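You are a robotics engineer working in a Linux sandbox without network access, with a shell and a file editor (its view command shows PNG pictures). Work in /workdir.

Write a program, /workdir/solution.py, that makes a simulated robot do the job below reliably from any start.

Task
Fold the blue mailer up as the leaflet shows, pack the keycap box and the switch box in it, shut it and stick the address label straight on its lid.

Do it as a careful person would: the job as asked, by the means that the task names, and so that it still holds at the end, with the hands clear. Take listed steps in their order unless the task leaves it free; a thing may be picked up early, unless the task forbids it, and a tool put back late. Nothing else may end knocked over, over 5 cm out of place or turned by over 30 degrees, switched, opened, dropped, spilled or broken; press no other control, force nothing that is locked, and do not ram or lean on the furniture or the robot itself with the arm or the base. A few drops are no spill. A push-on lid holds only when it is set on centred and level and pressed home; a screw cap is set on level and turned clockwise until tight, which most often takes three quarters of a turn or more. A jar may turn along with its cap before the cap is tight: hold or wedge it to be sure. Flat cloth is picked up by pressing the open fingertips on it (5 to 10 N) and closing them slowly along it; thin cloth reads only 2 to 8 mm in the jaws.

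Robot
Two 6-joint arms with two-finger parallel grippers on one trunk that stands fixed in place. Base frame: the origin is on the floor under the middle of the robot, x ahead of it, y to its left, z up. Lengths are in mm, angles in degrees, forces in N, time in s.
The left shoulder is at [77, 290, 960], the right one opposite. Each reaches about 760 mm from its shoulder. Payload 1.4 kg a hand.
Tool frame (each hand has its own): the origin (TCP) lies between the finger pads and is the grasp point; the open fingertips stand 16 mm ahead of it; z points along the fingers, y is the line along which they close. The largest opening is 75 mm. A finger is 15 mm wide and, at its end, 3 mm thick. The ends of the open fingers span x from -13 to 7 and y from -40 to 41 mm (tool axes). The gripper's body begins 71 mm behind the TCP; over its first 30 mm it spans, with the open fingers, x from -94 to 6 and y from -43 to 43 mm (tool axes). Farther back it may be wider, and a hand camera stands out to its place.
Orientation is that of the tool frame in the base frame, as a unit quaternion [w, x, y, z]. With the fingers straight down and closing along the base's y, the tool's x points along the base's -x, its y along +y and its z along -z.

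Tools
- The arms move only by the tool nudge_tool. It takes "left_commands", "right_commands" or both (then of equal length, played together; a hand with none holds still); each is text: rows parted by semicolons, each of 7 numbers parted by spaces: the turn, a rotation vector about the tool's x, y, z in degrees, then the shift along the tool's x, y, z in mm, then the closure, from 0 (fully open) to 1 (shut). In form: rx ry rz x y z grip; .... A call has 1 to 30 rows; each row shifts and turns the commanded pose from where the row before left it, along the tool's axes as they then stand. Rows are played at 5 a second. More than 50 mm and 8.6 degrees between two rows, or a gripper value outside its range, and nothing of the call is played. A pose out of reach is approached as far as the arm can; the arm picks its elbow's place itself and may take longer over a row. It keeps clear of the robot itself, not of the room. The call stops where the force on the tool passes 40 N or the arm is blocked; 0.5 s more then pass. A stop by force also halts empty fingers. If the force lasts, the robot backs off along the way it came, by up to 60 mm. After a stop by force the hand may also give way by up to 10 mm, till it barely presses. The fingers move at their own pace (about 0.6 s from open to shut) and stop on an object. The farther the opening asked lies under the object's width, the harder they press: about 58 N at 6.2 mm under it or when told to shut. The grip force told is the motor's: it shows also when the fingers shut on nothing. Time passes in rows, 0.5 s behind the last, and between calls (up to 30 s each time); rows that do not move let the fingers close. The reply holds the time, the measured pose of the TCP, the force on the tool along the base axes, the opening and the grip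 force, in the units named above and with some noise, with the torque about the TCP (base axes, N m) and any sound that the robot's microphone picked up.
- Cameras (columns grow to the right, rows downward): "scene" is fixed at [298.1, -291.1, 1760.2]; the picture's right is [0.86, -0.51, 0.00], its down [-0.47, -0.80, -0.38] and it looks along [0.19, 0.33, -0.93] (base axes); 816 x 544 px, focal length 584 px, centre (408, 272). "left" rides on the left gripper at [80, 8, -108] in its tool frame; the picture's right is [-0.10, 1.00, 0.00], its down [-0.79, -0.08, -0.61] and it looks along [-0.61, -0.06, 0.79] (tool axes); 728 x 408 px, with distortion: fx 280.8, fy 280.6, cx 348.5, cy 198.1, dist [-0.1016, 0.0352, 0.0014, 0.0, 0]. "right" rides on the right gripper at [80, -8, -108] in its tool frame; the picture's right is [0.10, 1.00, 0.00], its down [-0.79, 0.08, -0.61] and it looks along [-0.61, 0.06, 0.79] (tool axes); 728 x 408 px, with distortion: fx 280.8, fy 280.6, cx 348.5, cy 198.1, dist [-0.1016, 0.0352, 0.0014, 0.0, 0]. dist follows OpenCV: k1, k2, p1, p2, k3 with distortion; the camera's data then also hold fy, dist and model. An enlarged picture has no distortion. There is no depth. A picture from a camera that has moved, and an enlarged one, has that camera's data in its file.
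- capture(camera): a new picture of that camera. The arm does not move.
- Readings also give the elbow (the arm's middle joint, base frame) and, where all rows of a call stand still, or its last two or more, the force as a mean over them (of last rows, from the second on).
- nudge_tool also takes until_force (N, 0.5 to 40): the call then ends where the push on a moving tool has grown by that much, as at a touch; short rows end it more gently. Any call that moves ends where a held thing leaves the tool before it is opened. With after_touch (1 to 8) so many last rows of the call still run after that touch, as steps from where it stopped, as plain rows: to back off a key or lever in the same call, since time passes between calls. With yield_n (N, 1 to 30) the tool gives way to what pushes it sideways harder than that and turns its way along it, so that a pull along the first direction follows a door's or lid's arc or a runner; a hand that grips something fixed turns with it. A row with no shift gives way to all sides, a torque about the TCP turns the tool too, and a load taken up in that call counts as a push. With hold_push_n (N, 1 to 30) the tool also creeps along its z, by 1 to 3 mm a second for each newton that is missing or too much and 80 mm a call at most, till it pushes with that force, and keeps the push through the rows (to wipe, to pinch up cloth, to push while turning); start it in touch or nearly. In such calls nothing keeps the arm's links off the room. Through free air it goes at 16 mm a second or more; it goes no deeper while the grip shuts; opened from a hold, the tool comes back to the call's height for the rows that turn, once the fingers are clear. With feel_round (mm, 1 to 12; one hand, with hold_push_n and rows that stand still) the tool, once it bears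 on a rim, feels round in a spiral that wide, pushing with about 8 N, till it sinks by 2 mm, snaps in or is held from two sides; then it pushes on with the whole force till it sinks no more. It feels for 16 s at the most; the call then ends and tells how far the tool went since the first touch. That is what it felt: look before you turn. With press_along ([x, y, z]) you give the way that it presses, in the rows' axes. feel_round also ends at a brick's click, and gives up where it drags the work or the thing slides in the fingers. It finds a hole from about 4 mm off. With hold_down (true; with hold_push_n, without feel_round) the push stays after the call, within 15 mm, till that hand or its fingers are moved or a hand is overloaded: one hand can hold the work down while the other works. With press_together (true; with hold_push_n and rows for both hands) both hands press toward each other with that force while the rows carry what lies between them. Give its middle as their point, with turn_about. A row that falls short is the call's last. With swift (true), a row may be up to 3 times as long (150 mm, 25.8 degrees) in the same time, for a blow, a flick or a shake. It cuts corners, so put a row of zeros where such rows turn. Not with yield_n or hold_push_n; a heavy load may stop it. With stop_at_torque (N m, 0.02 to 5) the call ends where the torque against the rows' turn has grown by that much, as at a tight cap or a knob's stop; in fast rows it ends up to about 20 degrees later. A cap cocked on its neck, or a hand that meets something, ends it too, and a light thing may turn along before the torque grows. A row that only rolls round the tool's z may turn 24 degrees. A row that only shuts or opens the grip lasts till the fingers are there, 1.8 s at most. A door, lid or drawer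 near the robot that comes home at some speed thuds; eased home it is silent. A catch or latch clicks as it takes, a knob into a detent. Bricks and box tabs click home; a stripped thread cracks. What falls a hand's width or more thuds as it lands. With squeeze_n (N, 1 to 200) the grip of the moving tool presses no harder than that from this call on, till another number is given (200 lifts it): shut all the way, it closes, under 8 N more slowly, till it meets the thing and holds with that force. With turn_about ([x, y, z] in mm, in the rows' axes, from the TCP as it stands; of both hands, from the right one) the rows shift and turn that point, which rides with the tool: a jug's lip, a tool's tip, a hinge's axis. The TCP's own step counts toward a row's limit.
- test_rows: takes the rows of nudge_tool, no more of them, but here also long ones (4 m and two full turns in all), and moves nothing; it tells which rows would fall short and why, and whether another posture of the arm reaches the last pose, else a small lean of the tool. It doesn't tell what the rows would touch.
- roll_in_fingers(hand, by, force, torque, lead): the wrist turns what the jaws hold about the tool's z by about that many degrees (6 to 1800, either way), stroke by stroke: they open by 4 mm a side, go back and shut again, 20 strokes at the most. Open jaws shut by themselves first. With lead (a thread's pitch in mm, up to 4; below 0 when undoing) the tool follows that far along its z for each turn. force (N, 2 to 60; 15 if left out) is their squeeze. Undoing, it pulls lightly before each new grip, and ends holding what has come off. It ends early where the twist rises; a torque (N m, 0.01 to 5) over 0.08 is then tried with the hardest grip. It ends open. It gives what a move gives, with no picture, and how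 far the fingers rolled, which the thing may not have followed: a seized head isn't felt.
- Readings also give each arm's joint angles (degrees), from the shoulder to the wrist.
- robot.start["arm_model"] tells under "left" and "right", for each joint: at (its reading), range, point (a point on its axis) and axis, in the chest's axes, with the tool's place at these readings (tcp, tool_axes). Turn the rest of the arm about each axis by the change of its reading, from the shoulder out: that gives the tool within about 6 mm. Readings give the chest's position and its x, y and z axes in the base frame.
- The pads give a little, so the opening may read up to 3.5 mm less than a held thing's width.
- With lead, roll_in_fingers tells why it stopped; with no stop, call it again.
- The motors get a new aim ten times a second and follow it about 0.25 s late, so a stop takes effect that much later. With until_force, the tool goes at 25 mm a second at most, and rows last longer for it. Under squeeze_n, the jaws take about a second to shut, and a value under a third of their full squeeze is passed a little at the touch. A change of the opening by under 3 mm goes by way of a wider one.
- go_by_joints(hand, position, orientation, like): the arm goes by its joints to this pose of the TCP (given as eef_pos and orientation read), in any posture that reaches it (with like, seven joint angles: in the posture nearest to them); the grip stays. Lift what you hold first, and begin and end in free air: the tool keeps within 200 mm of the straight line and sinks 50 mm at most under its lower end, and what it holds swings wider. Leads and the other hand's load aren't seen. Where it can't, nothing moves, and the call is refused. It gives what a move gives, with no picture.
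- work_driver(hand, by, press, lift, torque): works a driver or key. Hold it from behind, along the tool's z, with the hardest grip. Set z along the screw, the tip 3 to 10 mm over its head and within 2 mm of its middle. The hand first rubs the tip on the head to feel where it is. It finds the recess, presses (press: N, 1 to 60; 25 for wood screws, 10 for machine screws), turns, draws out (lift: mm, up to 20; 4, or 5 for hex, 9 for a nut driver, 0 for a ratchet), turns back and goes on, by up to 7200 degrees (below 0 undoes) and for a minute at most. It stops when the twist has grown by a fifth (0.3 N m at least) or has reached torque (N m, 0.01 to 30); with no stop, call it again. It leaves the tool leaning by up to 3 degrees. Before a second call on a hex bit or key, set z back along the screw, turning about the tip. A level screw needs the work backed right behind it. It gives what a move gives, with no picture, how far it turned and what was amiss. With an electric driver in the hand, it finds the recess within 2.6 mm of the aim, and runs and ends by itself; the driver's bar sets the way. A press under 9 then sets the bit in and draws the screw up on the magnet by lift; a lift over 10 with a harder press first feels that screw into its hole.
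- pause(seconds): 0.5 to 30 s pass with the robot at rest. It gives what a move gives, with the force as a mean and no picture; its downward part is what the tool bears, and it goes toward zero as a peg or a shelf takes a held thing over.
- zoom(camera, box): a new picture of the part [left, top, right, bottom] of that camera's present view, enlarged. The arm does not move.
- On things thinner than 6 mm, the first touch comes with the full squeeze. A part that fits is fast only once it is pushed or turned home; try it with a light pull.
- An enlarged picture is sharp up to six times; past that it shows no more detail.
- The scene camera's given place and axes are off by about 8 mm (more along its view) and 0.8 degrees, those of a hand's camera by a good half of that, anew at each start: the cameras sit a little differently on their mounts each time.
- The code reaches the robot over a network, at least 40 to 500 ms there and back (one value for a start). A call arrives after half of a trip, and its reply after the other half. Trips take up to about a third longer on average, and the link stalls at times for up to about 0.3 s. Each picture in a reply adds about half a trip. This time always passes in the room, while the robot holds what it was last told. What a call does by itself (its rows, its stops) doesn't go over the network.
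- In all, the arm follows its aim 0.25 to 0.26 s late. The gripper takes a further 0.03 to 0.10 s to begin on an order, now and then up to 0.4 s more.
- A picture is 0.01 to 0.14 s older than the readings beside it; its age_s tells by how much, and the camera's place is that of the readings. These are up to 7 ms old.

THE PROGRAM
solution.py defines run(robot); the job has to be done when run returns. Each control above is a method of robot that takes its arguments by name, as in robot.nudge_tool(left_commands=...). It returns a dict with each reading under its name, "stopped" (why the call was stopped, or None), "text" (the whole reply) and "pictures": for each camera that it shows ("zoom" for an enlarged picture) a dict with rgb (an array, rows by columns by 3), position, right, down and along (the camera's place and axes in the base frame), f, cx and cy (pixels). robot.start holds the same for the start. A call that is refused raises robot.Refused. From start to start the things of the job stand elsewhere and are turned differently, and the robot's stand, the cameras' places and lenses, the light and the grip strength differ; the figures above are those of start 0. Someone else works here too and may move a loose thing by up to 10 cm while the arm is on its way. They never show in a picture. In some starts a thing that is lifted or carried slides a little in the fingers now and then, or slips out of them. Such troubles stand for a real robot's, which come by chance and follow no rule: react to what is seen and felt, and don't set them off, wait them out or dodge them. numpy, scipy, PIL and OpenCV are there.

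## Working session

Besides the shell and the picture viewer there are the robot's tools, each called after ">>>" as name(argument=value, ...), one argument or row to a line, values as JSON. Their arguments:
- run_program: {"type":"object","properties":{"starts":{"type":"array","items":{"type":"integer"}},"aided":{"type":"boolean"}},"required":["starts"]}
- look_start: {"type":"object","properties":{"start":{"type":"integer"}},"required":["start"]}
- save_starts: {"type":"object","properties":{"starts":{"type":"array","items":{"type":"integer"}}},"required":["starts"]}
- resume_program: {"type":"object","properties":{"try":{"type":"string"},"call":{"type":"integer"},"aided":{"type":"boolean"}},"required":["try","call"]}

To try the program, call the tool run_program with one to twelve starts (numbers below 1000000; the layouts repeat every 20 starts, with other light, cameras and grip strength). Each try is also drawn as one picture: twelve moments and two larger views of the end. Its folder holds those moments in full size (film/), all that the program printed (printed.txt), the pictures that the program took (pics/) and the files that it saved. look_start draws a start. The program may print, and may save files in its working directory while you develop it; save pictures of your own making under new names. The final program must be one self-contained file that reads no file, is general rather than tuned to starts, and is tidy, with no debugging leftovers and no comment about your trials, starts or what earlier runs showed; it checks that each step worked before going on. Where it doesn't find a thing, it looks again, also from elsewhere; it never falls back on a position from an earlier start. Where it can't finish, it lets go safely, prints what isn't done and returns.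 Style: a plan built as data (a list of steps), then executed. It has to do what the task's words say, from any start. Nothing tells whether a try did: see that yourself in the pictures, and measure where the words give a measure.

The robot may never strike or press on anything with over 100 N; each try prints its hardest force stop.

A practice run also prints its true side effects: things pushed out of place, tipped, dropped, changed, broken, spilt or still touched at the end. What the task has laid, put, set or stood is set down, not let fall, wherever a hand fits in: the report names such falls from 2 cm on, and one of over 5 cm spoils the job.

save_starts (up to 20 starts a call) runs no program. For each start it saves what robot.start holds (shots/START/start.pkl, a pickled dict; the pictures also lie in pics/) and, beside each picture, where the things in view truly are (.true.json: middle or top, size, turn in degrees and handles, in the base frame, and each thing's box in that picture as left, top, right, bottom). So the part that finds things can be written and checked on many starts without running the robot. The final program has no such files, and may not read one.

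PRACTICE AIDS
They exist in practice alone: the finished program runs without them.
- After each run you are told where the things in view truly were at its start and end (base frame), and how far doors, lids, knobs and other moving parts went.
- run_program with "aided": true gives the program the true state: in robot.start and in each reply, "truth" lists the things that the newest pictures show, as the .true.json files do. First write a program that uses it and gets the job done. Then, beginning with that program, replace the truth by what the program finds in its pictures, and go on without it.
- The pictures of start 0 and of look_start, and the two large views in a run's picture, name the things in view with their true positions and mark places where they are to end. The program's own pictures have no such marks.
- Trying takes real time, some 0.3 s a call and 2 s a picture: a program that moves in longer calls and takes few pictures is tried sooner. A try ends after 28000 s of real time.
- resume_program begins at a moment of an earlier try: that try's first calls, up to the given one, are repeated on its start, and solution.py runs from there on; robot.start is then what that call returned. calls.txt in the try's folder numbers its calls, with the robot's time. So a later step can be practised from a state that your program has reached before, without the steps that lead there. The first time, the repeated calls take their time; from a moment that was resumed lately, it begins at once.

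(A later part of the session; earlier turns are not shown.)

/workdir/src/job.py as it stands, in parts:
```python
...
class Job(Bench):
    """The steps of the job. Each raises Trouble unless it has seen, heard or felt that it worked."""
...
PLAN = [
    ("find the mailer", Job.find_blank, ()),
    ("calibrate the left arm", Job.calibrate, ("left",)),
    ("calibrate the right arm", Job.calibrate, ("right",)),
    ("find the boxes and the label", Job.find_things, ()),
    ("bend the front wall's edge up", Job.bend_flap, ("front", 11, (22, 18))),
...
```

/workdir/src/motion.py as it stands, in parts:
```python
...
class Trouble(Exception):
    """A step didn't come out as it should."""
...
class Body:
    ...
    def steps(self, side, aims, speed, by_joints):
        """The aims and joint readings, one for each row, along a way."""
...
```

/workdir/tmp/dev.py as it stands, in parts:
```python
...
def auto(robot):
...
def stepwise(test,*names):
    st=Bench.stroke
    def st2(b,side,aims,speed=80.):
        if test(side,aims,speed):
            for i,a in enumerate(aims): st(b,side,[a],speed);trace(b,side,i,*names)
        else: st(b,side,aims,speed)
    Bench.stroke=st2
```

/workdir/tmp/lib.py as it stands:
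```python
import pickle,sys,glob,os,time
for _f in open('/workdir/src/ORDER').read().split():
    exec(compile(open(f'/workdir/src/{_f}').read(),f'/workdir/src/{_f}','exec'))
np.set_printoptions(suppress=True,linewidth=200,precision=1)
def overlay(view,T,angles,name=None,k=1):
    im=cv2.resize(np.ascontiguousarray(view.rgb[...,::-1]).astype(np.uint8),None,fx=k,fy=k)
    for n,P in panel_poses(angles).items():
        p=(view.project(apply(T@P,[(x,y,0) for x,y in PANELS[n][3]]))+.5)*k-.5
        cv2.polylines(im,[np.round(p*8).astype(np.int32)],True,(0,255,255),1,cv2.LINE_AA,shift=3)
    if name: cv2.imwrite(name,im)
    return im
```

```bash
cd /workdir; cat src/motion.py src/model.py; cat tmp/dev.py; cat tmp/dry.out | cut -c1-200 | tail -60
```

```text
# ---------------------------------------------------------------- moving the arms

STIFFNESS = np.radians([80, 80, 80, 10, 10, 10])    # N m per degree of lag
JAWS = 75.0
TIP = np.array([0.5, 0, 16.0])


def yielding(side, q, force):
    """How far the joints trail their aim while the fingertips put a force on the world."""
    T, at, along = forward(side, q)
    return (cross(along, T[..., :3, :] @ (*TIP, 1) - at) * force).sum(-1).T / 1000 / STIFFNESS


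class Trouble(Exception):
    """A step didn't come out as it should."""


class NoRoom(Trouble):
    def __str__(self):
        return "there is no room on the table for this"


class Aim:
    """A true tool pose, the opening of the jaws and the force that the fingertips are to put on the world."""

    def __init__(self, T, opening=0.0, force=(0, 0, 0)):
        self.T, self.opening, self.force = T, opening, np.asarray(force, float)

    def toward(self, other, s):
        return Aim(blend(self.T, other.T, s), (1 - s) * self.opening + s * other.opening,
                   (1 - s) * self.force + s * other.force)

    def but(self, shift=(0, 0, 0), opening=None, force=(0, 0, 0)):
        return Aim(pose(p=shift) @ self.T, self.opening if opening is None else opening, force)

    def back(self, distance):
        return Aim(self.T @ pose(p=(0, 0, -distance)), self.opening)

    def placed(self, frame):
        return Aim(frame @ self.T, self.opening, frame[:3, :3] @ self.force)


class Arm:
    """One arm: its last reading and aim, the pose that its motors were told, its load and that load's origin, and its frame."""

    def __init__(self, side, reply):
        self.side, self.load, self.origin, self.frame = side, NO_LOAD, None, np.eye(4)
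        self.read(reply)
        self.aim = Aim(read_pose(reply, side), self.opening)
        self.halt(reply)

    def halt(self, reply):
        """After a stop, the motors are told to stay where the arm is."""
        self.told, self.aim = read_pose(reply, self.side), self.aim.but()
        self.wanted, self.sense, self.trim = self.q, np.zeros(6), np.zeros(6)

    def read(self, reply):
        self.q = inverse(self.side, read_pose(reply, self.side))[0]
        self.opening = reply[self.side + "_grip_width"]

    def row(self, aim, q):
        """The next row, led ahead of the joint readings q by what friction and the aim's force will take."""
        self.sense = np.clip(self.sense + (q - self.wanted) / 0.12, -1, 1)
        friction = np.array([0.25, 0.2, 0.5, 0.5, 0.53, 0.47]) + (0, 0.06, 0, 0, 0, 0) * np.abs(gravity_torque(self.side, q))
        lead = q + self.sense * friction + self.trim + yielding(self.side, q, aim.force)
        told = forward(self.side, np.clip(lead, JOINT_RANGE[:, 0] + (3, 3, 22, 3, 3, 3), JOINT_RANGE[:, 1] - 3))[0]
        step = inv(self.told) @ told
        self.told, self.aim, self.wanted = told, aim, q
        return [*rotvec(step[:3, :3]), *step[:3, 3], np.clip(1 - aim.opening / JAWS, 0, 1)]


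class Body:
    """Both arms, moved along true poses."""

    def __init__(self, robot):
        self.robot, self.belief = robot, Belief()
        self.arms = {side: Arm(side, robot.start) for side in SIGN}
        self.lenses = {name: View(name, picture) for name, picture in robot.start["pictures"].items()}
        self.gains = {name: white_balance(lens) for name, lens in self.lenses.items()}
        self.mounts = {side: inv(self.arms[side].told) @ self.lenses[side].told for side in SIGN}
        self.clicks = 0

    def tool(self, side):
        return self.belief.tool(side, self.arms[side].q)

    def take(self, reply):
        for arm in self.arms.values():
            arm.read(reply)
        self.clicks += "click" in reply["text"]

    def reset(self, side, T):
        """Go to a pose as it is read, which also makes the motors' aim known."""
        arm = self.arms[side]
        x, y, z, w = Rotation.from_matrix(T[:3, :3]).as_quat()
        self.take(self.robot.go_by_joints(hand=side, position=T[:3, 3].tolist(), orientation=[w, x, y, z]))
        arm.told, arm.wanted, arm.sense = T, inverse(side, T)[0], np.zeros(6)
        arm.aim = Aim(self.belief.tool(side, arm.wanted), arm.aim.opening)

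    def steps(self, side, aims, speed, by_joints):
        """The aims and joint readings, one for each row, along a way."""
        arm, out = self.arms[side], []
        last = Aim(self.belief.tool(side, arm.wanted), arm.aim.opening, arm.aim.force)
        last_q = arm.wanted
        for aim in aims:
            q = self.belief.joints(side, aim.T)
            D = inv(last.T) @ aim.T
            effort = max(np.linalg.norm(D[:3, 3]), 4 * np.linalg.norm(rotvec(D[:3, :3])), 4 * np.abs(q - last_q).max())
            count = int(max(effort / (0.2 * speed), np.linalg.norm(aim.force - last.force) / 5,
                            abs(aim.opening - last.opening) / min(25, 0.4 * speed))) + 1
            for s in np.arange(1, count + 1) / count:
                between = last.toward(aim, s)
                out.append((between, last_q + s * (q - last_q) if by_joints else self.belief.joints(side, between.T)))
            last, last_q = aim, q
        return out

    def play(self, side, steps, **options):
        """Send the rows. Card that folds between the jaws can end a call as if it had slipped; the rest is then sent anew."""
        arm = self.arms[side]
        while steps:
            rows = np.array([arm.row(*step) for step in steps[:30]])
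            swift = np.linalg.norm(rows[:, :3], axis=1).max() > 8.5 or np.linalg.norm(rows[:, 3:6], axis=1).max() > 49
            text = "; ".join(" ".join(f"{v:.4f}" for v in row) for row in rows)
            reply = self.robot.nudge_tool(swift=bool(swift), **{side + "_commands": text}, **options)
            self.take(reply)
            why = reply["stopped"] or ("out of reach" if "short by" in reply["text"] else "")
            if why:
                arm.halt(reply)
                if "left the tool" not in why:
                    arm.aim = Aim(self.tool(side), arm.aim.opening)
                    raise Trouble(f"the {side} arm was stopped ({why})")
            row = re.search(r"row (\d+)", why)
            steps = steps[int(row.group(1)) if row else 30:]

    def move(self, side, aims, speed, by_joints=False):
        self.play(side, self.steps(side, aims, speed, by_joints))

    def balls(self, side, aim=None):
        aim = aim or self.arms[side].aim
        return arm_balls(side, inverse(side, aim.T)[0], aim.opening, self.arms[side].load)

    def travel(self, side, aim, blocks, speed=300.0):
        """Take a hand to an aim through free air, round the blocks and the other arm."""
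        now = self.arms[side].aim
        if inverse(side, aim.T)[1] < -2 or clearance(self.balls(side, aim), [TABLE] + TRUNK, self.balls(OTHER[side])) < 0:
            raise Trouble(f"the {side} hand can't get there")
        way = route(side, inverse(side, now.T)[0], inverse(side, aim.T)[0], {now.opening, aim.opening},
                    self.arms[side].load, [TABLE] + TRUNK + blocks, self.balls(OTHER[side]))
        if way is None:
            raise Trouble(f"there is no clear way for the {side} hand")
        stops = [Aim(forward(side, q)[0], aim.opening) for q in way[:-1] for _ in range(2)]
        self.move(side, stops + [aim], speed, by_joints=True)
        self.belief.loosen(side + " offset", 0.07)

    def settle(self, side, within=1.0):
        """Take out what friction has left between a free hand and its aim."""
        arm = self.arms[side]
        q = self.belief.joints(side, arm.aim.T)
        for _ in range(3):
            if np.linalg.norm(apply(self.tool(side), TIP) - apply(arm.aim.T, TIP)) < within:
                break
            short = np.sign(q - arm.q) == np.sign(arm.sense)
            arm.trim = np.clip(np.where(short, arm.trim + (q - arm.q), 0), -1, 1)
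            arm.wanted = arm.q
            self.play(side, [(arm.aim, q)])
        arm.trim = np.zeros(6)

    def picture(self, name, points=None, margin=0.0):
        """A new picture in which the arms are marked; with points, enlarged to hold them and a margin."""
        if points is None:
            picture = self.robot.capture(camera=name)["pictures"][name]
        else:
            lens = self.lenses[name]
            camera = self.camera(lens) if name == "scene" else self.tool(name) @ self.mounts[name]
            points = np.concatenate([np.add(points, shift) for shift in np.r_[np.eye(3), -np.eye(3)] * margin])
            pixels = lens.project(apply(inv(camera), points))
            half = lens.size / 2 * np.clip((np.ptp(pixels, axis=0) / lens.size).max(), 1 / 6, 1)
            middle = np.clip((pixels.min(0) + pixels.max(0)) / 2, half, lens.size - half)
            box = [int(round(v)) for v in (*(middle - half), *(middle + half))]
            picture = self.robot.zoom(camera=name, box=box)["pictures"]["zoom"]
        view = View(name, picture, None if name == "scene" else self.arms[name].q, self.gains[name])
        for side, arm in self.arms.items():
            balls = shading_balls(side, inverse(side, self.tool(side))[0], arm.opening)
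            view.cover(apply(inv(self.camera(view)), balls[:, :3]), balls[:, 3])
        return view

    def camera(self, view):
        return self.belief.camera(view)()

    def see_fingertips(self, side):
        """Learn how the hand's camera sits from where it sees the open fingertips, with the blank behind them."""
        arm, mount = self.arms[side], self.mounts[side]
        frame = [(x, y, z) for x, z in ((20, 25), (-5, -15)) for y in (-58, 58)]
        view = self.picture(side, apply(self.tool(side), frame))
        tips = np.array([(5.6, s * (arm.opening / 2 + 1.0), 15.7) for s in (-1, 1)])
        guesses, behind = (view.project(apply(inv(mount), tips - (0, 0, back))) for back in (0, 20))
        found = [find_fingertip(view, guess, unit(guess - root)) for guess, root in zip(guesses, behind)]

        def miss(x):
            return (view.project(apply(inv(mount @ twist(self.belief.get(side + " mount", x))), tips)) - found).ravel()

        return all(tip is not None for tip in found) and self.belief.observe(miss, 0.15 * view.focal[0] / 150)

    def wait(self, seconds):
        self.take(self.robot.pause(seconds=seconds))


# ---------------------------------------------------------------- the mailer's cut
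# Mailer frame: origin in the middle of the floor panel, x to the right, y to the back, z up.

CARD = 2.9


def both_halves(right_half):
    return right_half + [(-x, y) for x, y in right_half[::-1]]


def make_panels():
    """name: (parent, hinge point, hinge axis, outline), all as in the flat blank."""
    notch = [(10.5 * np.sin(a), -107.1 + 10.5 * np.cos(a)) for a in np.radians([12, 38, 64, 90])]
    corner = [(43.2 + 21 * np.cos(a), 233.7 + 21 * np.sin(a)) for a in np.radians([0, 22.5, 45, 67.5, 90])]
    panels = {
        "floor": (None, None, None, both_halves([(80.25, -50.5), (80.25, 50.5)])),
        "front": ("floor", (0, -50.5, 0), (-1, 0, 0), both_halves(notch + [(76.85, -107.1), (76.85, -50.5)])),
        "back": ("floor", (0, 50.5, 0), (1, 0, 0), both_halves([(76.85, 50.5), (76.85, 107.3)])),
        "lid": ("back", (0, 107.3, 0), (1, 0, 0), both_halves([(69.3, 107.3), (69.3, 204.7)])),
        "tuck": ("lid", (0, 204.7, 0), (1, 0, 0), both_halves([(64.2, 204.7)] + corner)),
    }
    ear = [(76.85, 53.4), (118.6, 53.4), (122.6, 57.5), (122.6, 88.6), (97.5, 103.2), (76.85, 104.4)]
    sided = {
        "front ear": ("front", 76.85, [(x, -y) for x, y in ear[::-1]]),
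        "back ear": ("back", 76.85, ear),
        "wing": ("lid", 69.1, [(69.1, 109.5), (76.8, 110.6), (82.4, 113.1), (91.5, 119.2), (100, 127.5),
                               (110.3, 140.5), (116, 150.4), (116, 180.9), (69.1, 197.8)]),
        "outer": ("floor", 80.25, [(80.25, -50.5), (85, -51.9), (137.3, -51.9), (137.3, 51.9), (85, 51.9), (80.25, 50.5)]),
        "top": ("outer", 137.3, [(137.3, -47.7), (144.05, -47.7), (144.05, 47.7), (137.3, 47.7)]),
        "inner": ("top", 144.05, [(144.05, -47.7), (197.9, -44.5), (197.9, -10.3), (200.9, -7.7),
                                  (200.9, 7.7), (197.9, 10.3), (197.9, 44.5), (144.05, 47.7)]),
    }
    for side, s in (("left", -1), ("right", 1)):
        for name, (parent, x, outline) in sided.items():
            parent = f"{side} {parent}" if parent in sided else parent
            panels[f"{side} {name}"] = (parent, (s * x, 0, 0), (0, -s, 0), [(s * u, v) for u, v in outline[::s]])
    return panels


PANELS = make_panels()
CREASES = [name for name in PANELS if name != "floor"]


def panel_poses(angles):
    """For each panel, the pose that takes its flat points to their folded place."""
    poses = {}
    for name, (parent, point, axis, _) in PANELS.items():
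        poses[name] = poses[parent] @ hinge(point, axis, angles.get(name, 0.0)) if parent else np.eye(4)
    return poses


def draw_blank():
    """A map of the flat blank in cells of half a millimetre; each holds its panel's number."""
    cells = np.full((1200, 1200), 255, np.uint8)
    for number, panel in enumerate(PANELS.values()):
        cv2.fillPoly(cells, [np.round(np.array(panel[3]) * 2 + 600).astype(np.int32)], number)
    return cells


BLANK = draw_blank()


def panel_at(points):
    cells = np.clip(points[..., :2] * 2 + 600.5, 0, 1199).astype(int)
    return BLANK[cells[..., 1], cells[..., 0]]


def edge_samples(outline, step=5.0):
    """Pairs of points on both faces along an anticlockwise outline, the edge's direction, and whether it is a cut."""
    points, tangents = [], []
    for a, b in zip(np.array(outline), np.roll(outline, -1, axis=0)):
        count = max(1, round(np.linalg.norm(b - a) / step))
        for s in (np.arange(count) + 0.5) / count:
            for z in (-CARD / 2, CARD / 2):
                points.append([*(a + s * (b - a)), z])
                tangents.append([*unit(b - a), 0])
    return np.array(points), np.array(tangents), panel_at(points + np.cross(tangents, (0, 0, 1))) == 255


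EDGES = {name: edge_samples(panel[3]) for name, panel in PANELS.items()}


def card_points(angles):
    """Points spread along all edges of the mailer."""
    return np.concatenate([apply(P, EDGES[name][0][::6]) for name, P in panel_poses(angles).items()])

# ---- development helpers
import pickle,time,os,sys,traceback
np.set_printoptions(suppress=True,linewidth=200,precision=1)
cv2.setNumThreads(1)
_out=open('log.txt','w');L,R='left','right'
def say(*a): print(*a,file=_out,flush=True)
SHORT={'front wall':'front','back wall':'back','lid':'lid','tuck flap':'tuck'}
for _s in SIGN:
    for _a,_b in [('front ear','front ear'),('back ear','back ear'),('lid wing','wing'),('outer wall','outer'),('wall top','top'),('inner wall','inner')]: SHORT[f'{_s} {_a}']=f'{_s} {_b}'
def abbr(n): return ''.join(w[0] for w in n.split()).upper() if ' ' in n else n
class Spy:
    def __init__(self,robot,n=0):
        self.r=robot;self.n=n;self.start=self.reply=robot.start;self.Refused=robot.Refused;self.t=0;self.fresh={}
    def __getattr__(self,k):
        f=getattr(self.r,k)
        def g(**kw):
            self.n+=1
            r=self.reply=f(**kw);self.t=r.get('t',self.t)
            if r.get('pictures'): self.fresh={t['name']:t for t in r.get('truth',[])}
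            odd=[l for l in r['text'].splitlines() if k in('nudge_tool','go_by_joints','pause') and not l.startswith(('t:','left_','right_','chest','left joints allow','right joints allow','stops so far'))]
            if odd: say('   !',self.n,odd)
            return r
        return g
    def angles(self):
        A={SHORT[n[12:]]:t['now'] for n,t in self.fresh.items() if n[12:] in SHORT};m=self.fresh.get('blue mailer')
        for n,t in self.fresh.items():
            if n.endswith(' ear') and m and n.split()[3] not in A:
                s,w=n.split()[2:4];v=rot((0,0,-m['yaw']))@t['axis']*SIGN[s]*(1 if w=='back' else -1);A[w]=np.degrees(np.arctan2(v[2],v[1]*(1 if w=='back' else -1)))
        return A
def ints(v): return ','.join(f'{x:.0f}' for x in v)
def cmp(b,label=''):
    m=b.robot.fresh.get('blue mailer');A=b.robot.angles();B=b.belief;last=b.__dict__.setdefault('shown',{})
    e=f"err {ints(B.get('mailer')-(*m['centre'][:2],m['yaw']))}"+(f" TILT {m['tilt']}" if m['tilt']>1 else '') if m else ''
    show=[k for k,v in B.angles().items() if abs(v-last.get(k,0))>2.5 or abs(A.get(k,v)-v)>3.5]
    say(' ',b.robot.n,label,ints(B.get('mailer')),e,' '.join(f'{abbr(k)}={b.angle(k):.0f}'+(f'/{A[k]:.0f}' if k in A else '') for k in show));last.update({k:b.angle(k) for k in show})
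def hpeek(b,side,label='',w=80):
    b.picture(side,apply(b.tool(side),[(x,y,z) for x,z in((25,30),(-15,-15)) for y in(-w,w)]));cmp(b,f'hpeek {label} w={b.arms[side].opening}')
def peek(b,label=''): b.picture('scene',b.card(),40);cmp(b,f'peek {label}')
def where(b,side,label=''):
    a=b.arms[side];M=inv(a.frame)
    say('    ',side,label,'aim',ints(apply(M@a.aim.T,TIP)),'is',ints(apply(M@b.tool(side),TIP)),'lag',inverse(side,a.told)[0]-a.q,'w',a.opening,'F',ints(b.robot.reply.get(side+'_wrist_force',[])))
CLS={k:globals()[k] for k in('Block','Clutter','Job','Arm','Aim','Belief','View','Fit')}
def dump(o):
    if type(o).__name__ in CLS: return ('@',type(o).__name__,{k:dump(v) for k,v in o.__dict__.items() if k not in('robot','rgb','open')})
    if isinstance(o,dict): return {k:dump(v) for k,v in o.items()}
    if isinstance(o,list): return [dump(v) for v in o]
    return o.astype(np.float32) if isinstance(o,np.ndarray) and o.size>20000 else o
def undump(o):
    if isinstance(o,tuple) and len(o)==3 and isinstance(o[0],str) and o[0]=='@':
        c=CLS[o[1]];x=c.__new__(c);x.__dict__.update({k:undump(v) for k,v in o[2].items()});return x
    if isinstance(o,dict): return {k:undump(v) for k,v in o.items()}
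    if isinstance(o,list): return [undump(v) for v in o]
    return o
import gzip
def save(b,name):
    with gzip.open(f'ck_{name}.pkl','wb',1) as f: pickle.dump((b.robot.n,dump(b)),f)
    r=b.robot.reply
    open(f'ck_{name}.key','w').write(repr([float(b.robot.t),*[float(v) for a in b.arms.values() for v in a.q]]))
def auto(robot):
    import glob
    r=robot.start
    if 'left_eef_pos' not in r: r=robot.pause(seconds=0.5);extra=1
    else: extra=0
    q=np.concatenate([inverse(s,read_pose(r,s))[0] for s in SIGN])
    d,k=min((round(np.abs(np.array(eval(open(k).read()))[1:]-q).max(),1),k) for k in glob.glob('/workdir/runs/*/ck_*.key') if not FROM or int(k.split('ck_')[1][:-4]) in FROM)
    run,name=k.split('/')[-2],int(k.split('ck_')[1][:-4]);b=load(robot,run,name);b.robot.n+=extra;b.robot.t=r['t']
    if d>0.3: say('BAD MATCH',d,k)
    return b,name
FROM=()
def load(robot,run,name):
    n,d=pickle.load(gzip.open(f'/workdir/runs/{run}/ck_{name}.pkl'));b=undump(d);b.robot=Spy(robot,n);b.doubts=[{}];return b
_pics=open('looks.pkl','wb')
def _wrap():
    look,picture,pinch,best=Bench.look,Body.picture,Bench.pinch,Bench.best_site
    def look2(b,name,*a,**k):
        r=look(b,name,*a,**k);f=b.belief.fit;cmp(b,f"{name[0]}{'' if r else ' UNSEEN'} {f.found}-{f.clashes}");return r
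    def picture2(b,*a,**k):
        v=picture(b,*a,**k);pickle.dump(dict(n=b.robot.n,view=dump(v),gain=b.gains[v.name],open=cv2.imencode('.png',v.open)[1],belief=dump(b.belief),truth=b.robot.fresh,tools={s:b.tool(s) for s in SIGN}),_pics);_pics.flush();return v
    def pinch2(b,side,*a):
        w=pinch(b,side,*a)
        if PINCH: where(b,side,f'pinch {b.robot.n}')
        return w
    def best2(b,*a,**k):
        r=best(b,*a,**k)
        if r and sys._getframe(2).f_code.co_name=='carry' or r and r[1]<-3 and sys._getframe(2).f_code.co_name=='bring': say('   site',ints(r[0]),round(r[1]))
        return r
    Bench.look,Body.picture,Bench.pinch,Bench.best_site=look2,picture2,pinch2,best2
    ch=Job.choose
    def ch2(b,*a,**k): r=ch(b,*a,**k);say('   chose',str(r).replace(' ','').replace('np.float64',''));return r
    Job.choose=ch2
_wrap();PINCH=1
def steps(b,first=0,last=99,tries=1):
    for i,(name,f,args) in list(enumerate(PLAN))[first:last+1]:
        say(f'## {i} {name} call {b.robot.n} t {b.robot.t} cpu {time.process_time():.0f}')
        if i>2: save(b,i)
        for k in range(tries):
            try:
                if k: b.recover()
                f(b,*args);b.doubts=[{}];break
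            except Exception as e: b.cramped=isinstance(e,NoRoom);say('TROUBLE',i,repr(e),[f'{x.name}:{x.line[:40]}' for x in traceback.extract_tb(e.__traceback__)[1:4]])
        else: peek(b,'failed');return
    say(f'## {i+1} DONE call {b.robot.n} t {b.robot.t} cpu {time.process_time():.0f}');save(b,i+1);return 'ok'
def trace(b,side,l,*names):
    b.picture(side);m=b.robot.fresh.get('blue mailer',dict(centre=[0]*3,yaw=0,tilt=0));a=b.arms[side];M=inv(a.frame);w=a.opening;A=b.robot.angles()
    say('  ',b.robot.n,l,'aim',ints(apply(M@a.aim.T,TIP)),'is',ints(apply(M@b.tool(side),TIP)),'w',w,*[f'{abbr(n)}={A.get(n,-99):.0f}' for n in names],ints(m['centre']),m['yaw'],m['tilt'])
def stepwise(test,*names):
    st=Bench.stroke
    def st2(b,side,aims,speed=80.):
        if test(side,aims,speed):
            for i,a in enumerate(aims): st(b,side,[a],speed);trace(b,side,i,*names)
        else: st(b,side,aims,speed)
    Bench.stroke=st2
  fold left side: <0> [320,-80,-130]:3:1.1j3,1.0clut,0.1clut,1.2trunk !r318[6, -4, 52, 83]
  fold right side: <0> [335,160,-63]:16 [350,145,-70]:12
  pack keycap box: slidel[-20. -60.]:0 [380,85,-85]:16
  pack switch box: TROUBLE 'switch box' @[418, 386]
  shut lid: <10r> [335,-5,-70]:10 [440,-20,-93]:9
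  stick label on: <11> [440,-20,-93]:16 TROUBLE the left hand can't get there @[546]
13 cpu 108 robot s 641 
  start: 
  calibrate left arm: 
  calibrate right arm: 
  find boxes and label: 
  bend front wall's edge up: <01r> [335,10,-107]:11
  raise front wall: <11r> [350,10,-107]:9
  stand tuck flap up: <00r> [305,70,-130]:16 [305,40,-122]:8
  lift lid: [305,55,-137]:16 [320,25,-130]:7 <01r> [305,55,-130]:16
  raise back wall: <01r> NOROOM:0 !l145[64, 218, -4, 454] slidel[ 40. 160.]:0 !l53[66, 222, -4, 481] !l371[67, 251, -4, 585] [305,55,-130]:16 <00l> [425,100,-84]:16
  fold left ears in: [410,70,-100]:16
  fold right ears in: [395,115,-84]:16
  fold left side: <0> [380,-5,-114]:16
  fold right side: <0> [395,175,-70]:16
  pack keycap box: slidel[-140.  120.]:0
  pack switch box: slider[-20.  60.]:0
  shut lid: <00r> [350,10,-100]:11
  stick label on: <10> [425,-20,-100]:16
14 cpu 96 robot s 564 
  start: 
  calibrate left arm: 
  calibrate right arm: 
  find boxes and label: 
  bend front wall's edge up: <00l> [350,85,-100]:9
  raise front wall: <00r> [348,85,-100]:10
  stand tuck flap up: <00l> [275,115,-85]:16 [305,100,-78]:10
  lift lid: [305,100,-78]:12 <10l> [320,130,-85]:10
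  raise back wall: <01l> [395,160,-48]:16
  fold left ears in: [350,70,-108]:13
  fold right ears in: [350,160,-70]:9
  fold left side: <0> [320,70,-115]:13
  fold right side: <1> [320,235,-62]:16
  pack keycap box: [380,100,-85]:16
  pack switch box: 
  shut lid: <10l> [335,40,-108]:14
  stick label on: <10> [440,100,-108]:15 TROUBLE the right hand can't get there @[546]
19 cpu 70 robot s 574 
  start: 
  calibrate left arm: 
  calibrate right arm: 
  find boxes and label: 
  bend front wall's edge up: <01l> [335,115,-77]:8
  raise front wall: <00l> [332,114,-77]:10
  stand tuck flap up: <00l> [260,85,-62]:16 [275,85,-47]:16
  lift lid: [275,85,-47]:16 <00l> [260,100,-54]:16
  raise back wall: <00l> [395,130,-77]:16
  fold left ears in: [410,115,-92]:16
  fold right ears in: [410,160,-84]:16
  fold left side: <0> [335,85,-114]:16 [335,70,-114]:16
  fold right side: <1> [365,235,-70]:16
  pack keycap box: 
  pack switch box: slider[60. 40.]:0 [380,115,-84]:16
  shut lid: <10l> [335,40,-107]:13
  stick label on: <10> [440,100,-107]:16 TROUBLE the right hand can't get there @[546]
```

```bash
cd /workdir; B=105 TO=13 W=190 ./show 11 10 4 18 | head -120
```

```text
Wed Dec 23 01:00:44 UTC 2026
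=== runs/105_start10
## 11 fold the left side call 177 t 383.9 cpu 45
   chose (57,)
  179 l 141-2 374,192,-73 err 5,2,-0 
     left pinch 183 aim -42,-53,30 is -42,-52,30 lag [ 0.1  0.3 -0.4  0.4  0.1  0.2] w 2.6 F 0,-0,1
   site 335,10,-118 16
  186 s 236-5 334,12,-118 err 6,2,-0 
  189 r UNSEEN 67-40 334,12,-118 err 6,2,-0 
     right pinch 191 aim 56,96,100 is 53,99,101 lag [0.1 0.4 0.  0.1 0.4 0.1] w 2.4 F -3,-1,2
     left pinch 199 aim -76,16,21 is -76,20,25 lag [-0.4 -0.4  0.1  2.3 -0.8 -0.4] w 8.7 F 1,-1,-2
     left pinch 200 aim -76,16,21 is -76,20,25 lag [-0.2 -0.4  0.   2.5 -0.5 -0.2] w 8.9 F 0,-1,-2
   ! 201 ['heard: click']
  205 l 82-3 335,10,-117 err 6,2,1 back=90/91 tuck=10/4 LFE=90/90 LBE=90/89 LO=89/90 LT=81/84 LI=99/96
## 12 fold the right side call 205 t 453.4 cpu 56
   chose (57,)
  207 l 125-5 335,11,-117 err 6,3,1 tuck=5/4
     left pinch 209 aim -42,-53,30 is -42,-54,29 lag [ 0.2  0.7 -0.1  0.   0.5  0.6] w 2.1 F -0,0,1
   site 380,70,-95 8
  212 s 183-0 374,67,-96 err 6,2,-0 
  215 l 95-0 374,67,-96 err 6,2,-0 
     left pinch 220 aim -56,46,109 is -56,44,107 lag [ 0.2 -0.1 -0.3  0.3  0.4 -0.3] w 2.2 F 1,-0,0
     right pinch 228 aim 76,16,21 is 77,22,26 lag [-0.  -0.6  1.1 -0.5 -1.4 -0.2] w 0.0 F 2,3,-0
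     right pinch 229 aim 76,16,21 is 77,22,26 lag [-0.  -0.6  1.1 -0.4 -1.4 -0.2] w 0.0 F 1,2,0
     right pinch 231 aim 76,16,11 is 74,28,19 lag [ 0.5 -0.3  0.9  2.  -1.1 -0.3] w 0.0 F 1,1,0
     right pinch 233 aim 76,16,21 is 76,22,24 lag [ 0.3  0.6  0.6 -0.1 -0.6 -0.2] w 0.0 F -1,-2,3
     right pinch 234 aim 76,16,21 is 76,22,24 lag [ 0.3  0.6  0.6 -0.  -0.6 -0.2] w 0.0 F -0,-1,1
     right pinch 236 aim 76,16,11 is 73,26,18 lag [ 0.4 -0.4  0.8  2.  -0.8 -0.3] w 0.0 F 3,4,-1
     right pinch 238 aim 76,16,21 is 74,21,26 lag [ 0.2  1.1  0.4  0.2 -0.2 -0.3] w 0.0 F -1,-1,4
     right pinch 239 aim 76,16,21 is 74,21,26 lag [ 0.2  1.1  0.3  0.2 -0.2 -0.3] w 0.0 F 0,-1,3
     right pinch 241 aim 76,16,11 is 69,24,18 lag [ 0.2 -0.3  0.3  3.3 -0.3 -0.7] w 0.0 F 2,3,-0
     right pinch 243 aim 76,16,21 is 72,21,27 lag [ 0.   1.2  0.4  0.2 -0.1 -0.4] w 0.3 F -0,1,3
     right pinch 244 aim 76,16,21 is 72,20,27 lag [ 0.   1.2  0.4  0.2 -0.1 -0.4] w 0.3 F -0,0,4
TROUBLE 12 Trouble("the side's tab didn't click home") ['fold_side:raise Trouble("the side\'s tab didn\'t cli']
  253 s UNSEEN 0-182 488,-77,-76 err 183,239,32 TILT 39 front=86/91 RBE=86/113 RT=0/140 RI=0/7
TROUBLE 12 Trouble("the mailer can't be made out") ['recover:raise Trouble("the mailer can\'t be made ']
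  254 peek failed 488,-77,-76 err 182,239,32 TILT 39 front=86/91 RBE=86/113 RT=0/140 RI=0/7
=== runs/105_start4
## 11 fold the left side call 315 t 724.7 cpu 73
   chose (57,)
  317 l UNSEEN 67-15 384,131,-60 err 5,7,-0 front=81/86 back=68/63
     left pinch 322 aim -42,-53,30 is -43,-53,27 lag [-0.1 -1.   0.1  1.1  0.2 -0.2] w 2.2 F 0,-0,1
   site 365,-5,-90 7
  325 s 250-0 369,-4,-90 err 1,5,0 front=86/86 lid=2/2
   site 350,10,-97 8
  327 s 183-0 351,6,-98 err 2,10,-0 back=65/65
   site 365,-5,-91 9
  329 s 241-0 362,-1,-90 err 1,5,-0 
  332 r UNSEEN 51-30 362,-1,-90 err 1,5,-0 
     right pinch 337 aim 56,88,103 is 55,88,103 lag [-0.3 -0.7  0.2  0.4 -0.4 -0.6] w 2.2 F -1,0,0
     left pinch 345 aim -76,16,21 is -75,18,22 lag [-0.4 -0.7  0.3  0.8 -0.9 -0.3] w 8.3 F -1,-0,2
     left pinch 346 aim -76,16,21 is -75,18,22 lag [-0.4 -0.7  0.2  1.  -0.7 -0.2] w 8.3 F -1,-1,2
     left pinch 348 aim -76,16,11 is -75,18,21 lag [-0.4  1.1  0.5 -0.3 -1.2  0.2] w 8.3 F -4,3,9
     left pinch 350 aim -76,16,21 is -76,15,20 lag [-0.2  0.4  0.4 -1.2 -0.1 -0. ] w 8.5 F -2,0,5
     left pinch 351 aim -76,16,21 is -76,15,20 lag [-0.2  0.4  0.4 -1.1 -0.2 -0. ] w 9.1 F -3,1,4
   ! 352 ['heard: click']
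  356 l 83-5 365,1,-90 err -0,5,-0 front=82/82 back=89/91 LFE=90/90 LBE=90/89 LO=90/90 LT=81/80 LI=99/99
## 12 fold the right side call 356 t 818.6 cpu 90
   chose (57,)
  358 l 88-3 365,1,-90 err -0,5,-0 back=91/91
     left pinch 363 aim -56,51,109 is -55,53,111 lag [-0.1 -0.8 -0.3  1.  -0.  -0.6] w 2.4 F 1,0,-0
   site 365,1,-90 14
     right pinch 371 aim 76,16,21 is 70,28,28 lag [-0.3 -1.1  1.6  1.6 -1.9 -0.4] w 0.0 F 2,2,-0
     right pinch 372 aim 76,16,21 is 70,28,28 lag [-0.3 -1.1  1.6  1.7 -1.9 -0.4] w 0.0 F 3,2,-1
     right pinch 374 aim 76,16,11 is 70,31,21 lag [ 0.3 -0.7  1.1  3.8 -1.2 -0.2] w 0.0 F 2,1,-2
     right pinch 376 aim 76,16,21 is 76,25,26 lag [ 0.3  0.6  0.4  1.1 -1.   0.2] w 0.1 F 0,-1,4
     right pinch 377 aim 76,16,21 is 76,24,26 lag [ 0.3  0.6  0.4  0.9 -1.1  0.2] w 0.1 F -0,-1,4
     right pinch 379 aim 76,16,11 is 73,27,17 lag [ 0.4 -0.8  0.9  2.8 -0.8 -0.2] w 0.1 F 2,-1,0
     right pinch 381 aim 76,16,21 is 75,23,23 lag [ 0.2  0.2  0.8  0.2 -0.7 -0.2] w 0.0 F 1,1,3
     right pinch 382 aim 76,16,21 is 75,23,23 lag [ 0.3  0.2  0.7  0.4 -0.6 -0.1] w 0.0 F 1,0,3
     right pinch 384 aim 76,16,11 is 73,24,15 lag [ 0.3 -0.9  0.6  2.6 -0.7 -0.6] w 0.0 F 3,2,-2
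     right pinch 386 aim 76,16,21 is 77,19,22 lag [ 0.1  0.6  0.1  0.  -0.7 -0.4] w 0.0 F 0,-1,2
     right pinch 387 aim 76,16,21 is 77,19,22 lag [ 0.1  0.6  0.1  0.  -0.7 -0.4] w 0.0 F -0,-1,4
TROUBLE 12 Trouble("the side's tab didn't click home") ['fold_side:raise Trouble("the side\'s tab didn\'t cli']
  396 s 203-50 370,7,-95 err 2,4,-1 tuck=9/5 RO=9
   chose (57,)
  398 l 79-11 370,6,-95 err 2,3,-1 back=94/91 tuck=10/5
     left pinch 403 aim -56,45,109 is -56,46,109 lag [ 0.2 -0.8 -0.6  1.   0.4 -0.3] w 2.2 F -0,-1,-1
   site 370,6,-95 13
     right pinch 411 aim 77,16,21 is 71,11,15 lag [-0.8 -1.6  0.3  0.8  0.9  1.2] w 2.2 F -0,3,-3
     right pinch 412 aim 77,16,21 is 71,11,15 lag [-0.8 -1.5  0.2  1.   1.   1.3] w 2.9 F -0,4,-2
     right pinch 414 aim 77,16,11 is 70,12,12 lag [-0.7 -0.1  0.4  0.3  0.9  0.8] w 2.5 F -6,-1,6
     right pinch 416 aim 77,16,21 is 73,12,18 lag [-0.5  0.5  0.4 -1.2  1.   0.6] w 2.0 F -2,-1,4
     right pinch 417 aim 77,16,21 is 73,12,18 lag [-0.5  0.4  0.4 -1.1  0.9  0.6] w 2.6 F -2,0,4
     right pinch 419 aim 77,16,11 is 72,14,15 lag [-0.5  0.3  0.5 -0.   0.3  0.6] w 2.1 F -2,-0,4
     right pinch 421 aim 77,16,21 is 73,14,21 lag [-0.6  0.6  0.5 -1.   0.1  0.4] w 1.6 F -2,-1,8
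     right pinch 422 aim 77,16,21 is 73,14,21 lag [-0.6  0.6  0.2 -0.4  0.2  0.5] w 2.6 F -3,0,5
     right pinch 424 aim 77,16,11 is 71,15,18 lag [-0.7  0.5  0.7 -0.2 -0.1  0.4] w 2.5 F -4,-3,6
     right pinch 426 aim 77,16,21 is 72,15,21 lag [-0.5  0.7  0.4 -0.6  0.4  0.8] w 2.1 F -2,0,4
     right pinch 427 aim 77,16,21 is 72,15,21 lag [-0.5  0.6  0.3 -0.2  0.5  1. ] w 2.6 F -3,1,5
TROUBLE 12 Trouble("the side's tab didn't click home") ['fold_side:raise Trouble("the side\'s tab didn\'t cli']
  429 peek failed 370,6,-95 err -13,3,-1 lid=1/11 tuck=10/5 RO=10/1 RT=1/131 RI=1/46
=== runs/105_start18
## 11 fold the left side call 161 t 350.7 cpu 33
   chose (57,)
  163 l 138-2 349,104,-74 err -0,-3,0 RBE=86/90
     left pinch 168 aim -42,-53,30 is -43,-53,29 lag [-0.2 -0.4 -0.5  0.1 -0.  -0.2] w 2.5 F 1,0,-0
   site 350,10,-89 -2
  171 s 249-9 349,14,-88 err -1,-2,1 RFE=97/96 RBE=90/90
   site 350,10,-88 -3
  173 s 249-5 349,10,-88 err -1,-2,1 
   site 350,10,-88 -3
  175 s 248-3 350,8,-88 err -0,-3,1 
   site 350,8,-88 -3
  178 r UNSEEN 71-24 350,8,-88 err -1,-3,1 
     right pinch 183 aim 56,98,99 is 58,95,95 lag [-0.1 -0.7 -0.5  0.1  0.4  0. ] w 2.1 F 0,0,0
     left pinch 191 aim -76,16,21 is -80,30,39 lag [-0.1  1.2  0.5  1.1 -4.3  0. ] w 0.0 F -1,2,6
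     left pinch 192 aim -76,16,21 is -80,30,39 lag [-0.1  1.2  0.5  1.1 -4.3  0. ] w 0.0 F -2,2,7
   ! 194 ["left hand out of reach, approached as far as the arm can: row 1 (row 1: the arm would meet the robot's body; short by 65.0 mm and 12.0 degrees)"]
TROUBLE 11 Trouble('the left arm was stopped (out of reach)') ['fold_side:if not self.press_home(side):', 'press_home:self.pinch(side, [side_grip(side, 11)] *', 'pinch2:w=pinch(b,side,*a)']
   ! 195 ["left hand out of reach, approached as far as the arm can: row 1 (row 1: the arm would meet the robot's body; short by 6.0 mm and 0.0 degrees)"]
TROUBLE 11 Trouble('the left arm was stopped (out of reach)') ['recover:if "clutter" in self.things and not self', 'locate:self.let_go()', 'let_go:self.withdraw(side)']
  196 peek failed 350,8,-88 err -16,6,3 TILT 2 front=87/82 back=64/87 lid=1/12 tuck=13/10 LBE=91/105 LO=0/91 LT=0/33 LI=0/5
```

```bash
cd /workdir; cat tmp/lk.py; ls runs/105_start10 runs/105_start10/film; ls tmp | head -100 | tr '\n' ' '
```

```text
# python3 tmp/lk.py run:call[,call..] ...  -> tmp/a.png  (belief before in yellow, after refit in green; RAW=1 none)
exec(open('/workdir/tmp/lib.py').read());import gzip
CLS={k:globals()[k] for k in('Block','Clutter','Job','Arm','Aim','Belief','View','Fit')}
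def undump(o):
    if isinstance(o,tuple) and len(o)==3 and isinstance(o[0],str) and o[0]=='@':
        c=CLS[o[1]];x=c.__new__(c);x.__dict__.update({k:undump(v) for k,v in o[2].items()});return x
    if isinstance(o,dict): return {k:undump(v) for k,v in o.items()}
    if isinstance(o,list): return [undump(v) for v in o]
    return o
def rdir(run): a,b=run.split('_');return f'/workdir/runs/{int(a):03d}_start{b}'
def ck(run,n): return undump(pickle.load(gzip.open(f'{rdir(run)}/ck_{n}.pkl'))[1])
def looks(run):
    d=rdir(run);f=open(d+'/looks.pkl','rb');out=[]
    while True:
        try: out.append(pickle.load(f))
        except Exception: break
    pics=sorted(p for p in glob.glob(d+'/pics/*.png') if not os.path.basename(p).startswith('000'))[-len(out):]
    res={}
    for e,p in zip(out,pics): e['file']=p;res[e['n']]=e
    return res
def get(e):
    v=undump(e['view']);v.rgb=(cv2.imread(e['file'])[...,::-1]*e['gain']).astype(np.float32);v.open=cv2.imdecode(e['open'],0)
    return v,undump(e['belief'])
def draw(im,v,B,col):
    T=inv(B.camera(v)())@B.mailer()
    for n,P in panel_poses(B.angles()).items():
        p=v.project(apply(T@P,[(x,y,0) for x,y in PANELS[n][3]]));cv2.polylines(im,[np.round(p*8).astype(np.int32)],True,col,1,cv2.LINE_AA,shift=3)
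def montage(ims,w=520,cols=3):
    h=int(w*.6);ims=[cv2.resize(i,(w,h),interpolation=cv2.INTER_AREA) for i in ims];cols=min(cols,len(ims))
    while len(ims)%cols: ims.append(ims[0]*0)
    cv2.imwrite('/workdir/tmp/a.png',np.vstack([np.hstack(ims[i:i+cols]) for i in range(0,len(ims),cols)]))
if __name__=='__main__' and sys.argv[0].endswith('lk.py'):
    ims=[]
    for a in sys.argv[1:]:
        run,calls=a.split(':');E=looks(run);K=list(E)
        for c in calls.split(','):
            ks=[K[int(c)]] if c[0]=='-' else [k for k in K if int(c.split('-')[0])<=k<=int(c.split('-')[-1])]
            for k in ks:
                v,B=get(E[k]);im=np.ascontiguousarray(v.rgb[...,::-1].clip(0,255)).astype(np.uint8)
                if not os.environ.get('RAW'):
                    im[v.open==0]//=2;draw(im,v,B,(0,255,255))
                    if os.environ.get('FIT') and B.see_mailer(v): draw(im,v,B,(0,255,0))
                cv2.putText(im,f'{run}:{k}',(5,22),0,.7,(255,255,255),2);ims.append(im)
    montage(ims,int(os.environ.get('W',520)),int(os.environ.get('C',3)))
runs/105_start10:
calls.txt
ck_10.key
ck_10.pkl
ck_11.key
ck_11.pkl
ck_12.key
ck_12.pkl
ck_3.key
ck_3.pkl
ck_4.key
ck_4.pkl
ck_5.key
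ck_5.pkl
ck_6.key
ck_6.pkl
ck_7.key
ck_7.pkl
ck_8.key
ck_8.pkl
ck_9.key
ck_9.pkl
film
film.png
log.txt
looks.pkl
pics
printed.txt
solution.py

runs/105_start10/film:
00_0s.png
01_21s.png
02_47s.png
03_75s.png
04_99s.png
05_133s.png
06_177s.png
07_234s.png
08_301s.png
09_378s.png
10_468s.png
11_555s.png
a.png a10.py a11.py a2.py a3.py a4.py a5.py a6.py a7.py a8.py a9.py b.png b1.py b2.py cal.pkl dev.py dev_old.py dry.out dry.py dry0.py dry_0.txt dry_1.txt dry_10.txt dry_11.txt dry_12.txt dry_13.txt dry_14.txt dry_15.txt dry_16.txt dry_17.txt dry_18.txt dry_19.txt dry_2.txt dry_3.txt dry_4.txt dry_5.txt dry_6.txt dry_7.txt dry_8.txt dry_9.txt e.py e1.py e10.py e11.py e12.py e13.py e14.py e15.py e16.py e17.py e18.py e19.py e2.py e20.py e21.py e22.py e23.py e24.py e25.py e26.py e27.py e28.py e29.py e3.py e30.py e31.py e32.py e33.py e4.py e5.py e6.py e7.py e8.py e9.py ed.py f1.py g1.py g2.py g3.py geo.py geo2.py kin.py lay lib.py lk.py m0.png m1.png m1.py m2.png m2.py m3.png m4.png meas_98_0.pkl meas_98_1.pkl meas_98_10.pkl meas_98_12.pkl meas_98_13.pkl meas_98_4.pkl meas_98_5.pkl meas_98_6.pkl 
```

```bash
cd /workdir; cat > tmp/r.py <<'E'
def run(robot):
    b,i=auto(robot)
    s=PLAN[i][2][0]
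    stepwise(lambda side,aims,speed: side==s and speed!=40,*[f'{s} {p}' for p in('outer','top','inner','front ear','back ear')],'front','back')
    def ph(b,side): raise Trouble('stop')
    Job.press_home=ph
    steps(b,i,i,1)
E
./mk tmp/r.py
```

```text
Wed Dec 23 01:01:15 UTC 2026
```

>>> resume_program(
  try="105_start10",
  call=205,
  aided=true,
)

```text
start 10: the program ran to its end; ended at 535 s after 59 calls; force stops 0; side effects: post box lid is still touched; post box left dust is still touched; post box right inner is still touched; post box right front ear is still touched; picture: runs/106_start10/film.png
truly, at the start (base frame, mm): blue mailer middle [302.0, 50.0, 741.0], turned -88.0 degrees; keycap box middle [575.0, 260.0, 748.0], turned -105.0 degrees; blue mailer inside top [306.0, 50.0, 743.0], turned -88.0 degrees; switch box middle [386.0, -183.0, 748.0], turned -41.0 degrees; address label middle [466.0, -133.0, 815.0], turned -86.0 degrees; blue mailer left back ear middle [377.0, 151.0, 741.0], turned to 0.0 degrees (shut 90.0, open 0.0); blue mailer left wall top middle [298.0, 191.0, 741.0], turned to -0.0 degrees (shut 90.0, open 0.0); blue mailer left outer wall middle [299.0, 159.0, 741.0], turned to -0.0 degrees (shut 90.0, open 0.0); blue mailer left inner wall middle [297.0, 222.0, 741.0], turned to -0.0 degrees (shut 90.0, open 0.0); blue mailer right inner wall middle [307.0, -121.0, 741.0], turned to -0.0 degrees (shut 90.0, open 0.0); blue mailer right wall top middle [306.0, -90.0, 741.0], turned to -0.0 degrees (shut 90.0, open 0.0); label feeder middle [509.0, -130.0, 777.0], turned -86.0 degrees; blue mailer left lid wing middle [456.0, 145.0, 741.0], turned to 0.0 degrees (shut 90.0, open 0.0);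 blue mailer right outer wall middle [305.0, -59.0, 741.0], turned to -0.0 degrees (shut 90.0, open 0.0); blue mailer right back ear middle [383.0, -46.0, 741.0], turned to 0.0 degrees (shut 90.0, open 0.0); blue mailer left front ear middle [222.0, 147.0, 741.0], turned to -0.0 degrees (shut 90.0, open 0.0)
truly, at the end (base frame, mm): blue mailer middle [382.0, 82.0, 742.0], turned -95.0 degrees; keycap box middle [575.0, 260.0, 748.0], turned -105.0 degrees; blue mailer inside top [386.0, 81.0, 744.0], turned -95.0 degrees; switch box middle [387.0, -183.0, 748.0], turned -41.0 degrees; address label middle [466.0, -133.0, 815.0], turned -86.0 degrees; blue mailer right inner wall middle [372.0, -21.0, 757.0], turned to 10.1 degrees (shut 90.0, open 0.0); blue mailer left lid wing middle [428.0, 166.0, 848.0], turned to 2.4 degrees (shut 90.0, open 0.0); blue mailer right front ear middle [345.0, 18.0, 769.0], turned to 116.6 degrees (shut 90.0, open 0.0); blue mailer right outer wall middle [372.0, -27.0, 745.0], turned to 7.4 degrees (shut 90.0, open 0.0); blue mailer right back ear middle [405.0, 10.0, 768.0], turned to 111.1 degrees (shut 90.0, open 0.0); blue mailer right wall top middle [369.0, -51.0, 750.0], turned to 150.6 degrees (shut 90.0, open 0.0); blue mailer lid middle [421.0, 77.0, 847.0], turned to 10.7 degrees (shut 90.0, open 0.0); blue mailer left wall top middle [389.0, 158.0, 801.0], turned to 83.5 degrees (shut 90.0, open 0.0); blue mailer right lid wing middle [413.0, -12.0, 847.0], turned to -1.5 degrees (shut 90.0, open 0.0); blue mailer tuck flap middle [404.0, 78.0, 919.0], turned to 3.7 degrees (shut 90.0, open 0.0); blue mailer left inner wall middle [389.0, 155.0, 773.0], turned to 95.8 degrees (shut 90.0, open 0.0)
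truly, parts that move: blue mailer left back ear turns from 90 (shut) to 0 (open) degrees: 0 at the start, -1.1 to 159.5 on the way, 89.4 at the end; blue mailer left wall top turns from 90 (shut) to 0 (open) degrees: -0 at the start, -0 to 90.4 on the way, 83.5 at the end; blue mailer left outer wall turns from 90 (shut) to 0 (open) degrees: -0 at the start, -0 to 90 on the way, 89.5 at the end; blue mailer left inner wall turns from 90 (shut) to 0 (open) degrees: -0 at the start, -0 to 109.9 on the way, 95.8 at the end; blue mailer right inner wall turns from 90 (shut) to 0 (open) degrees: -0 at the start, -0 to 16.7 on the way, 10.1 at the end; blue mailer right wall top turns from 90 (shut) to 0 (open) degrees: -0 at the start, -0 to 150.6 on the way, 150.6 at the end; blue mailer left lid wing turns from 90 (shut) to 0 (open) degrees: 0 at the start, -3.7 to 6.8 on the way, 2.4 at the end; blue mailer right outer wall turns from 90 (shut) to 0 (open) degrees: -0 at the start, -0.3 to 66.7 on the way, 7.4 at the end
```

```bash
cd /workdir; ./show 12
```

```text
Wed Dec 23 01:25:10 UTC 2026
=== runs/106_start10
## 12 fold the right side call 205 t 453.8 cpu 1
   chose (57,)
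  207 l 116-5 335,10,-117 err 6,2,1 tuck=5/4
     left pinch 212 aim -42,-53,30 is -41,-49,32 lag [-0.1 -0.2 -0.6  0.1 -0.3  0.1] w 2.5 F -1,0,0
   site 380,70,-95 8
  215 s 171-2 379,63,-96 err 6,1,-0 
   site 365,70,-89 9
  217 s 180-0 368,77,-88 err 6,2,-0 
   site 380,70,-96 7
  219 s 179-0 374,69,-96 err 5,2,-1 
  222 l 89-1 374,69,-96 err 5,2,-1 
     left pinch 227 aim -56,46,109 is -55,46,110 lag [ 0.1  0.8 -0.5 -0.1 -0.   0.6] w 2.4 F -0,1,1
   231 0 aim 219,-5,48 is 220,-6,46 w 0.0 RO=0 RT=1 RI=-0 RFE=-99 RBE=-99 front=86 back=91 366,69,755 -96.0 9
   233 1 aim 215,-5,28 is 216,-7,27 w 0.0 RO=0 RT=1 RI=-0 RFE=-99 RBE=-99 front=86 back=91 366,69,755 -96.0 9
   235 2 aim 178,-5,24 is 178,-1,25 w 0.0 RO=2 RT=1 RI=1 RFE=-99 RBE=-99 front=86 back=91 366,69,755 -96.0 9
   237 3 aim 176,-5,38 is 176,-3,36 w 0.0 RO=5 RT=2 RI=2 RFE=-99 RBE=-99 front=86 back=91 366,70,755 -96.0 9
   240 0 aim 158,-8,62 is 162,-6,57 w 0.0 RO=29 RT=9 RI=8 RFE=95 RBE=-99 front=88 back=89 363,67,744 -96.0 2
   242 1 aim 132,-8,84 is 137,-8,77 w 0.0 RO=50 RT=7 RI=6 RFE=95 RBE=87 front=88 back=89 363,67,743 -96.0 2
   244 2 aim 103,-8,96 is 115,-8,85 w 0.0 RO=67 RT=4 RI=2 RFE=95 RBE=88 front=87 back=89 363,67,743 -96.0 1
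   247 0 aim 87,-8,96 is 114,-7,76 w 9.3 RO=65 RT=5 RI=5 RFE=95 RBE=88 front=86 back=91 368,73,742 -96.0 0
   249 1 aim 78,-8,87 is 117,-3,68 w 29.3 RO=59 RT=12 RI=12 RFE=95 RBE=88 front=86 back=91 374,80,742 -96.0 0
   251 2 aim 69,-8,76 is 118,2,61 w 40.6 RO=52 RT=20 RI=16 RFE=95 RBE=87 front=86 back=91 380,87,742 -97.0 1
   253 3 aim 62,-8,62 is 117,6,52 w 45.3 RO=43 RT=36 RI=17 RFE=95 RBE=87 front=86 back=92 387,93,743 -98.0 1
   255 4 aim 61,-8,46 is 109,7,36 w 47.5 RO=32 RT=118 RI=3 RFE=96 RBE=96 front=86 back=91 386,90,743 -96.0 1
   257 5 aim 63,-8,33 is 97,6,30 w 40.9 RO=18 RT=132 RI=10 RFE=103 RBE=112 front=86 back=91 385,88,743 -96.0 1
   259 6 aim 68,-8,26 is 87,4,29 w 29.0 RO=15 RT=139 RI=10 RFE=110 RBE=121 front=86 back=91 384,85,742 -96.0 1
   261 7 aim 74,-8,23 is 84,4,28 w 17.2 RO=12 RT=142 RI=11 RFE=106 RBE=113 front=86 back=91 383,83,742 -96.0 1
   263 8 aim 72,16,18 is 74,22,26 w 22.1 RO=7 RT=151 RI=10 RFE=116 RBE=110 front=90 back=91 382,82,742 -95.0 1
TROUBLE 12 Trouble('stop') ['fold_side:if not self.press_home(side):', "ph:def ph(b,side): raise Trouble('stop')"]
  264 peek failed 374,69,-96 err -8,-13,-1 front=86/90 lid=1/11 RFE=96/116 RBE=87/111 RO=0/7 RT=0/151 RI=0/10
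```

```bash
cd /workdir; RAW=1 W=600 C=3 python3 tmp/lk.py 106_10:240,242,244,247,249,251
```

```text
(no output)
```

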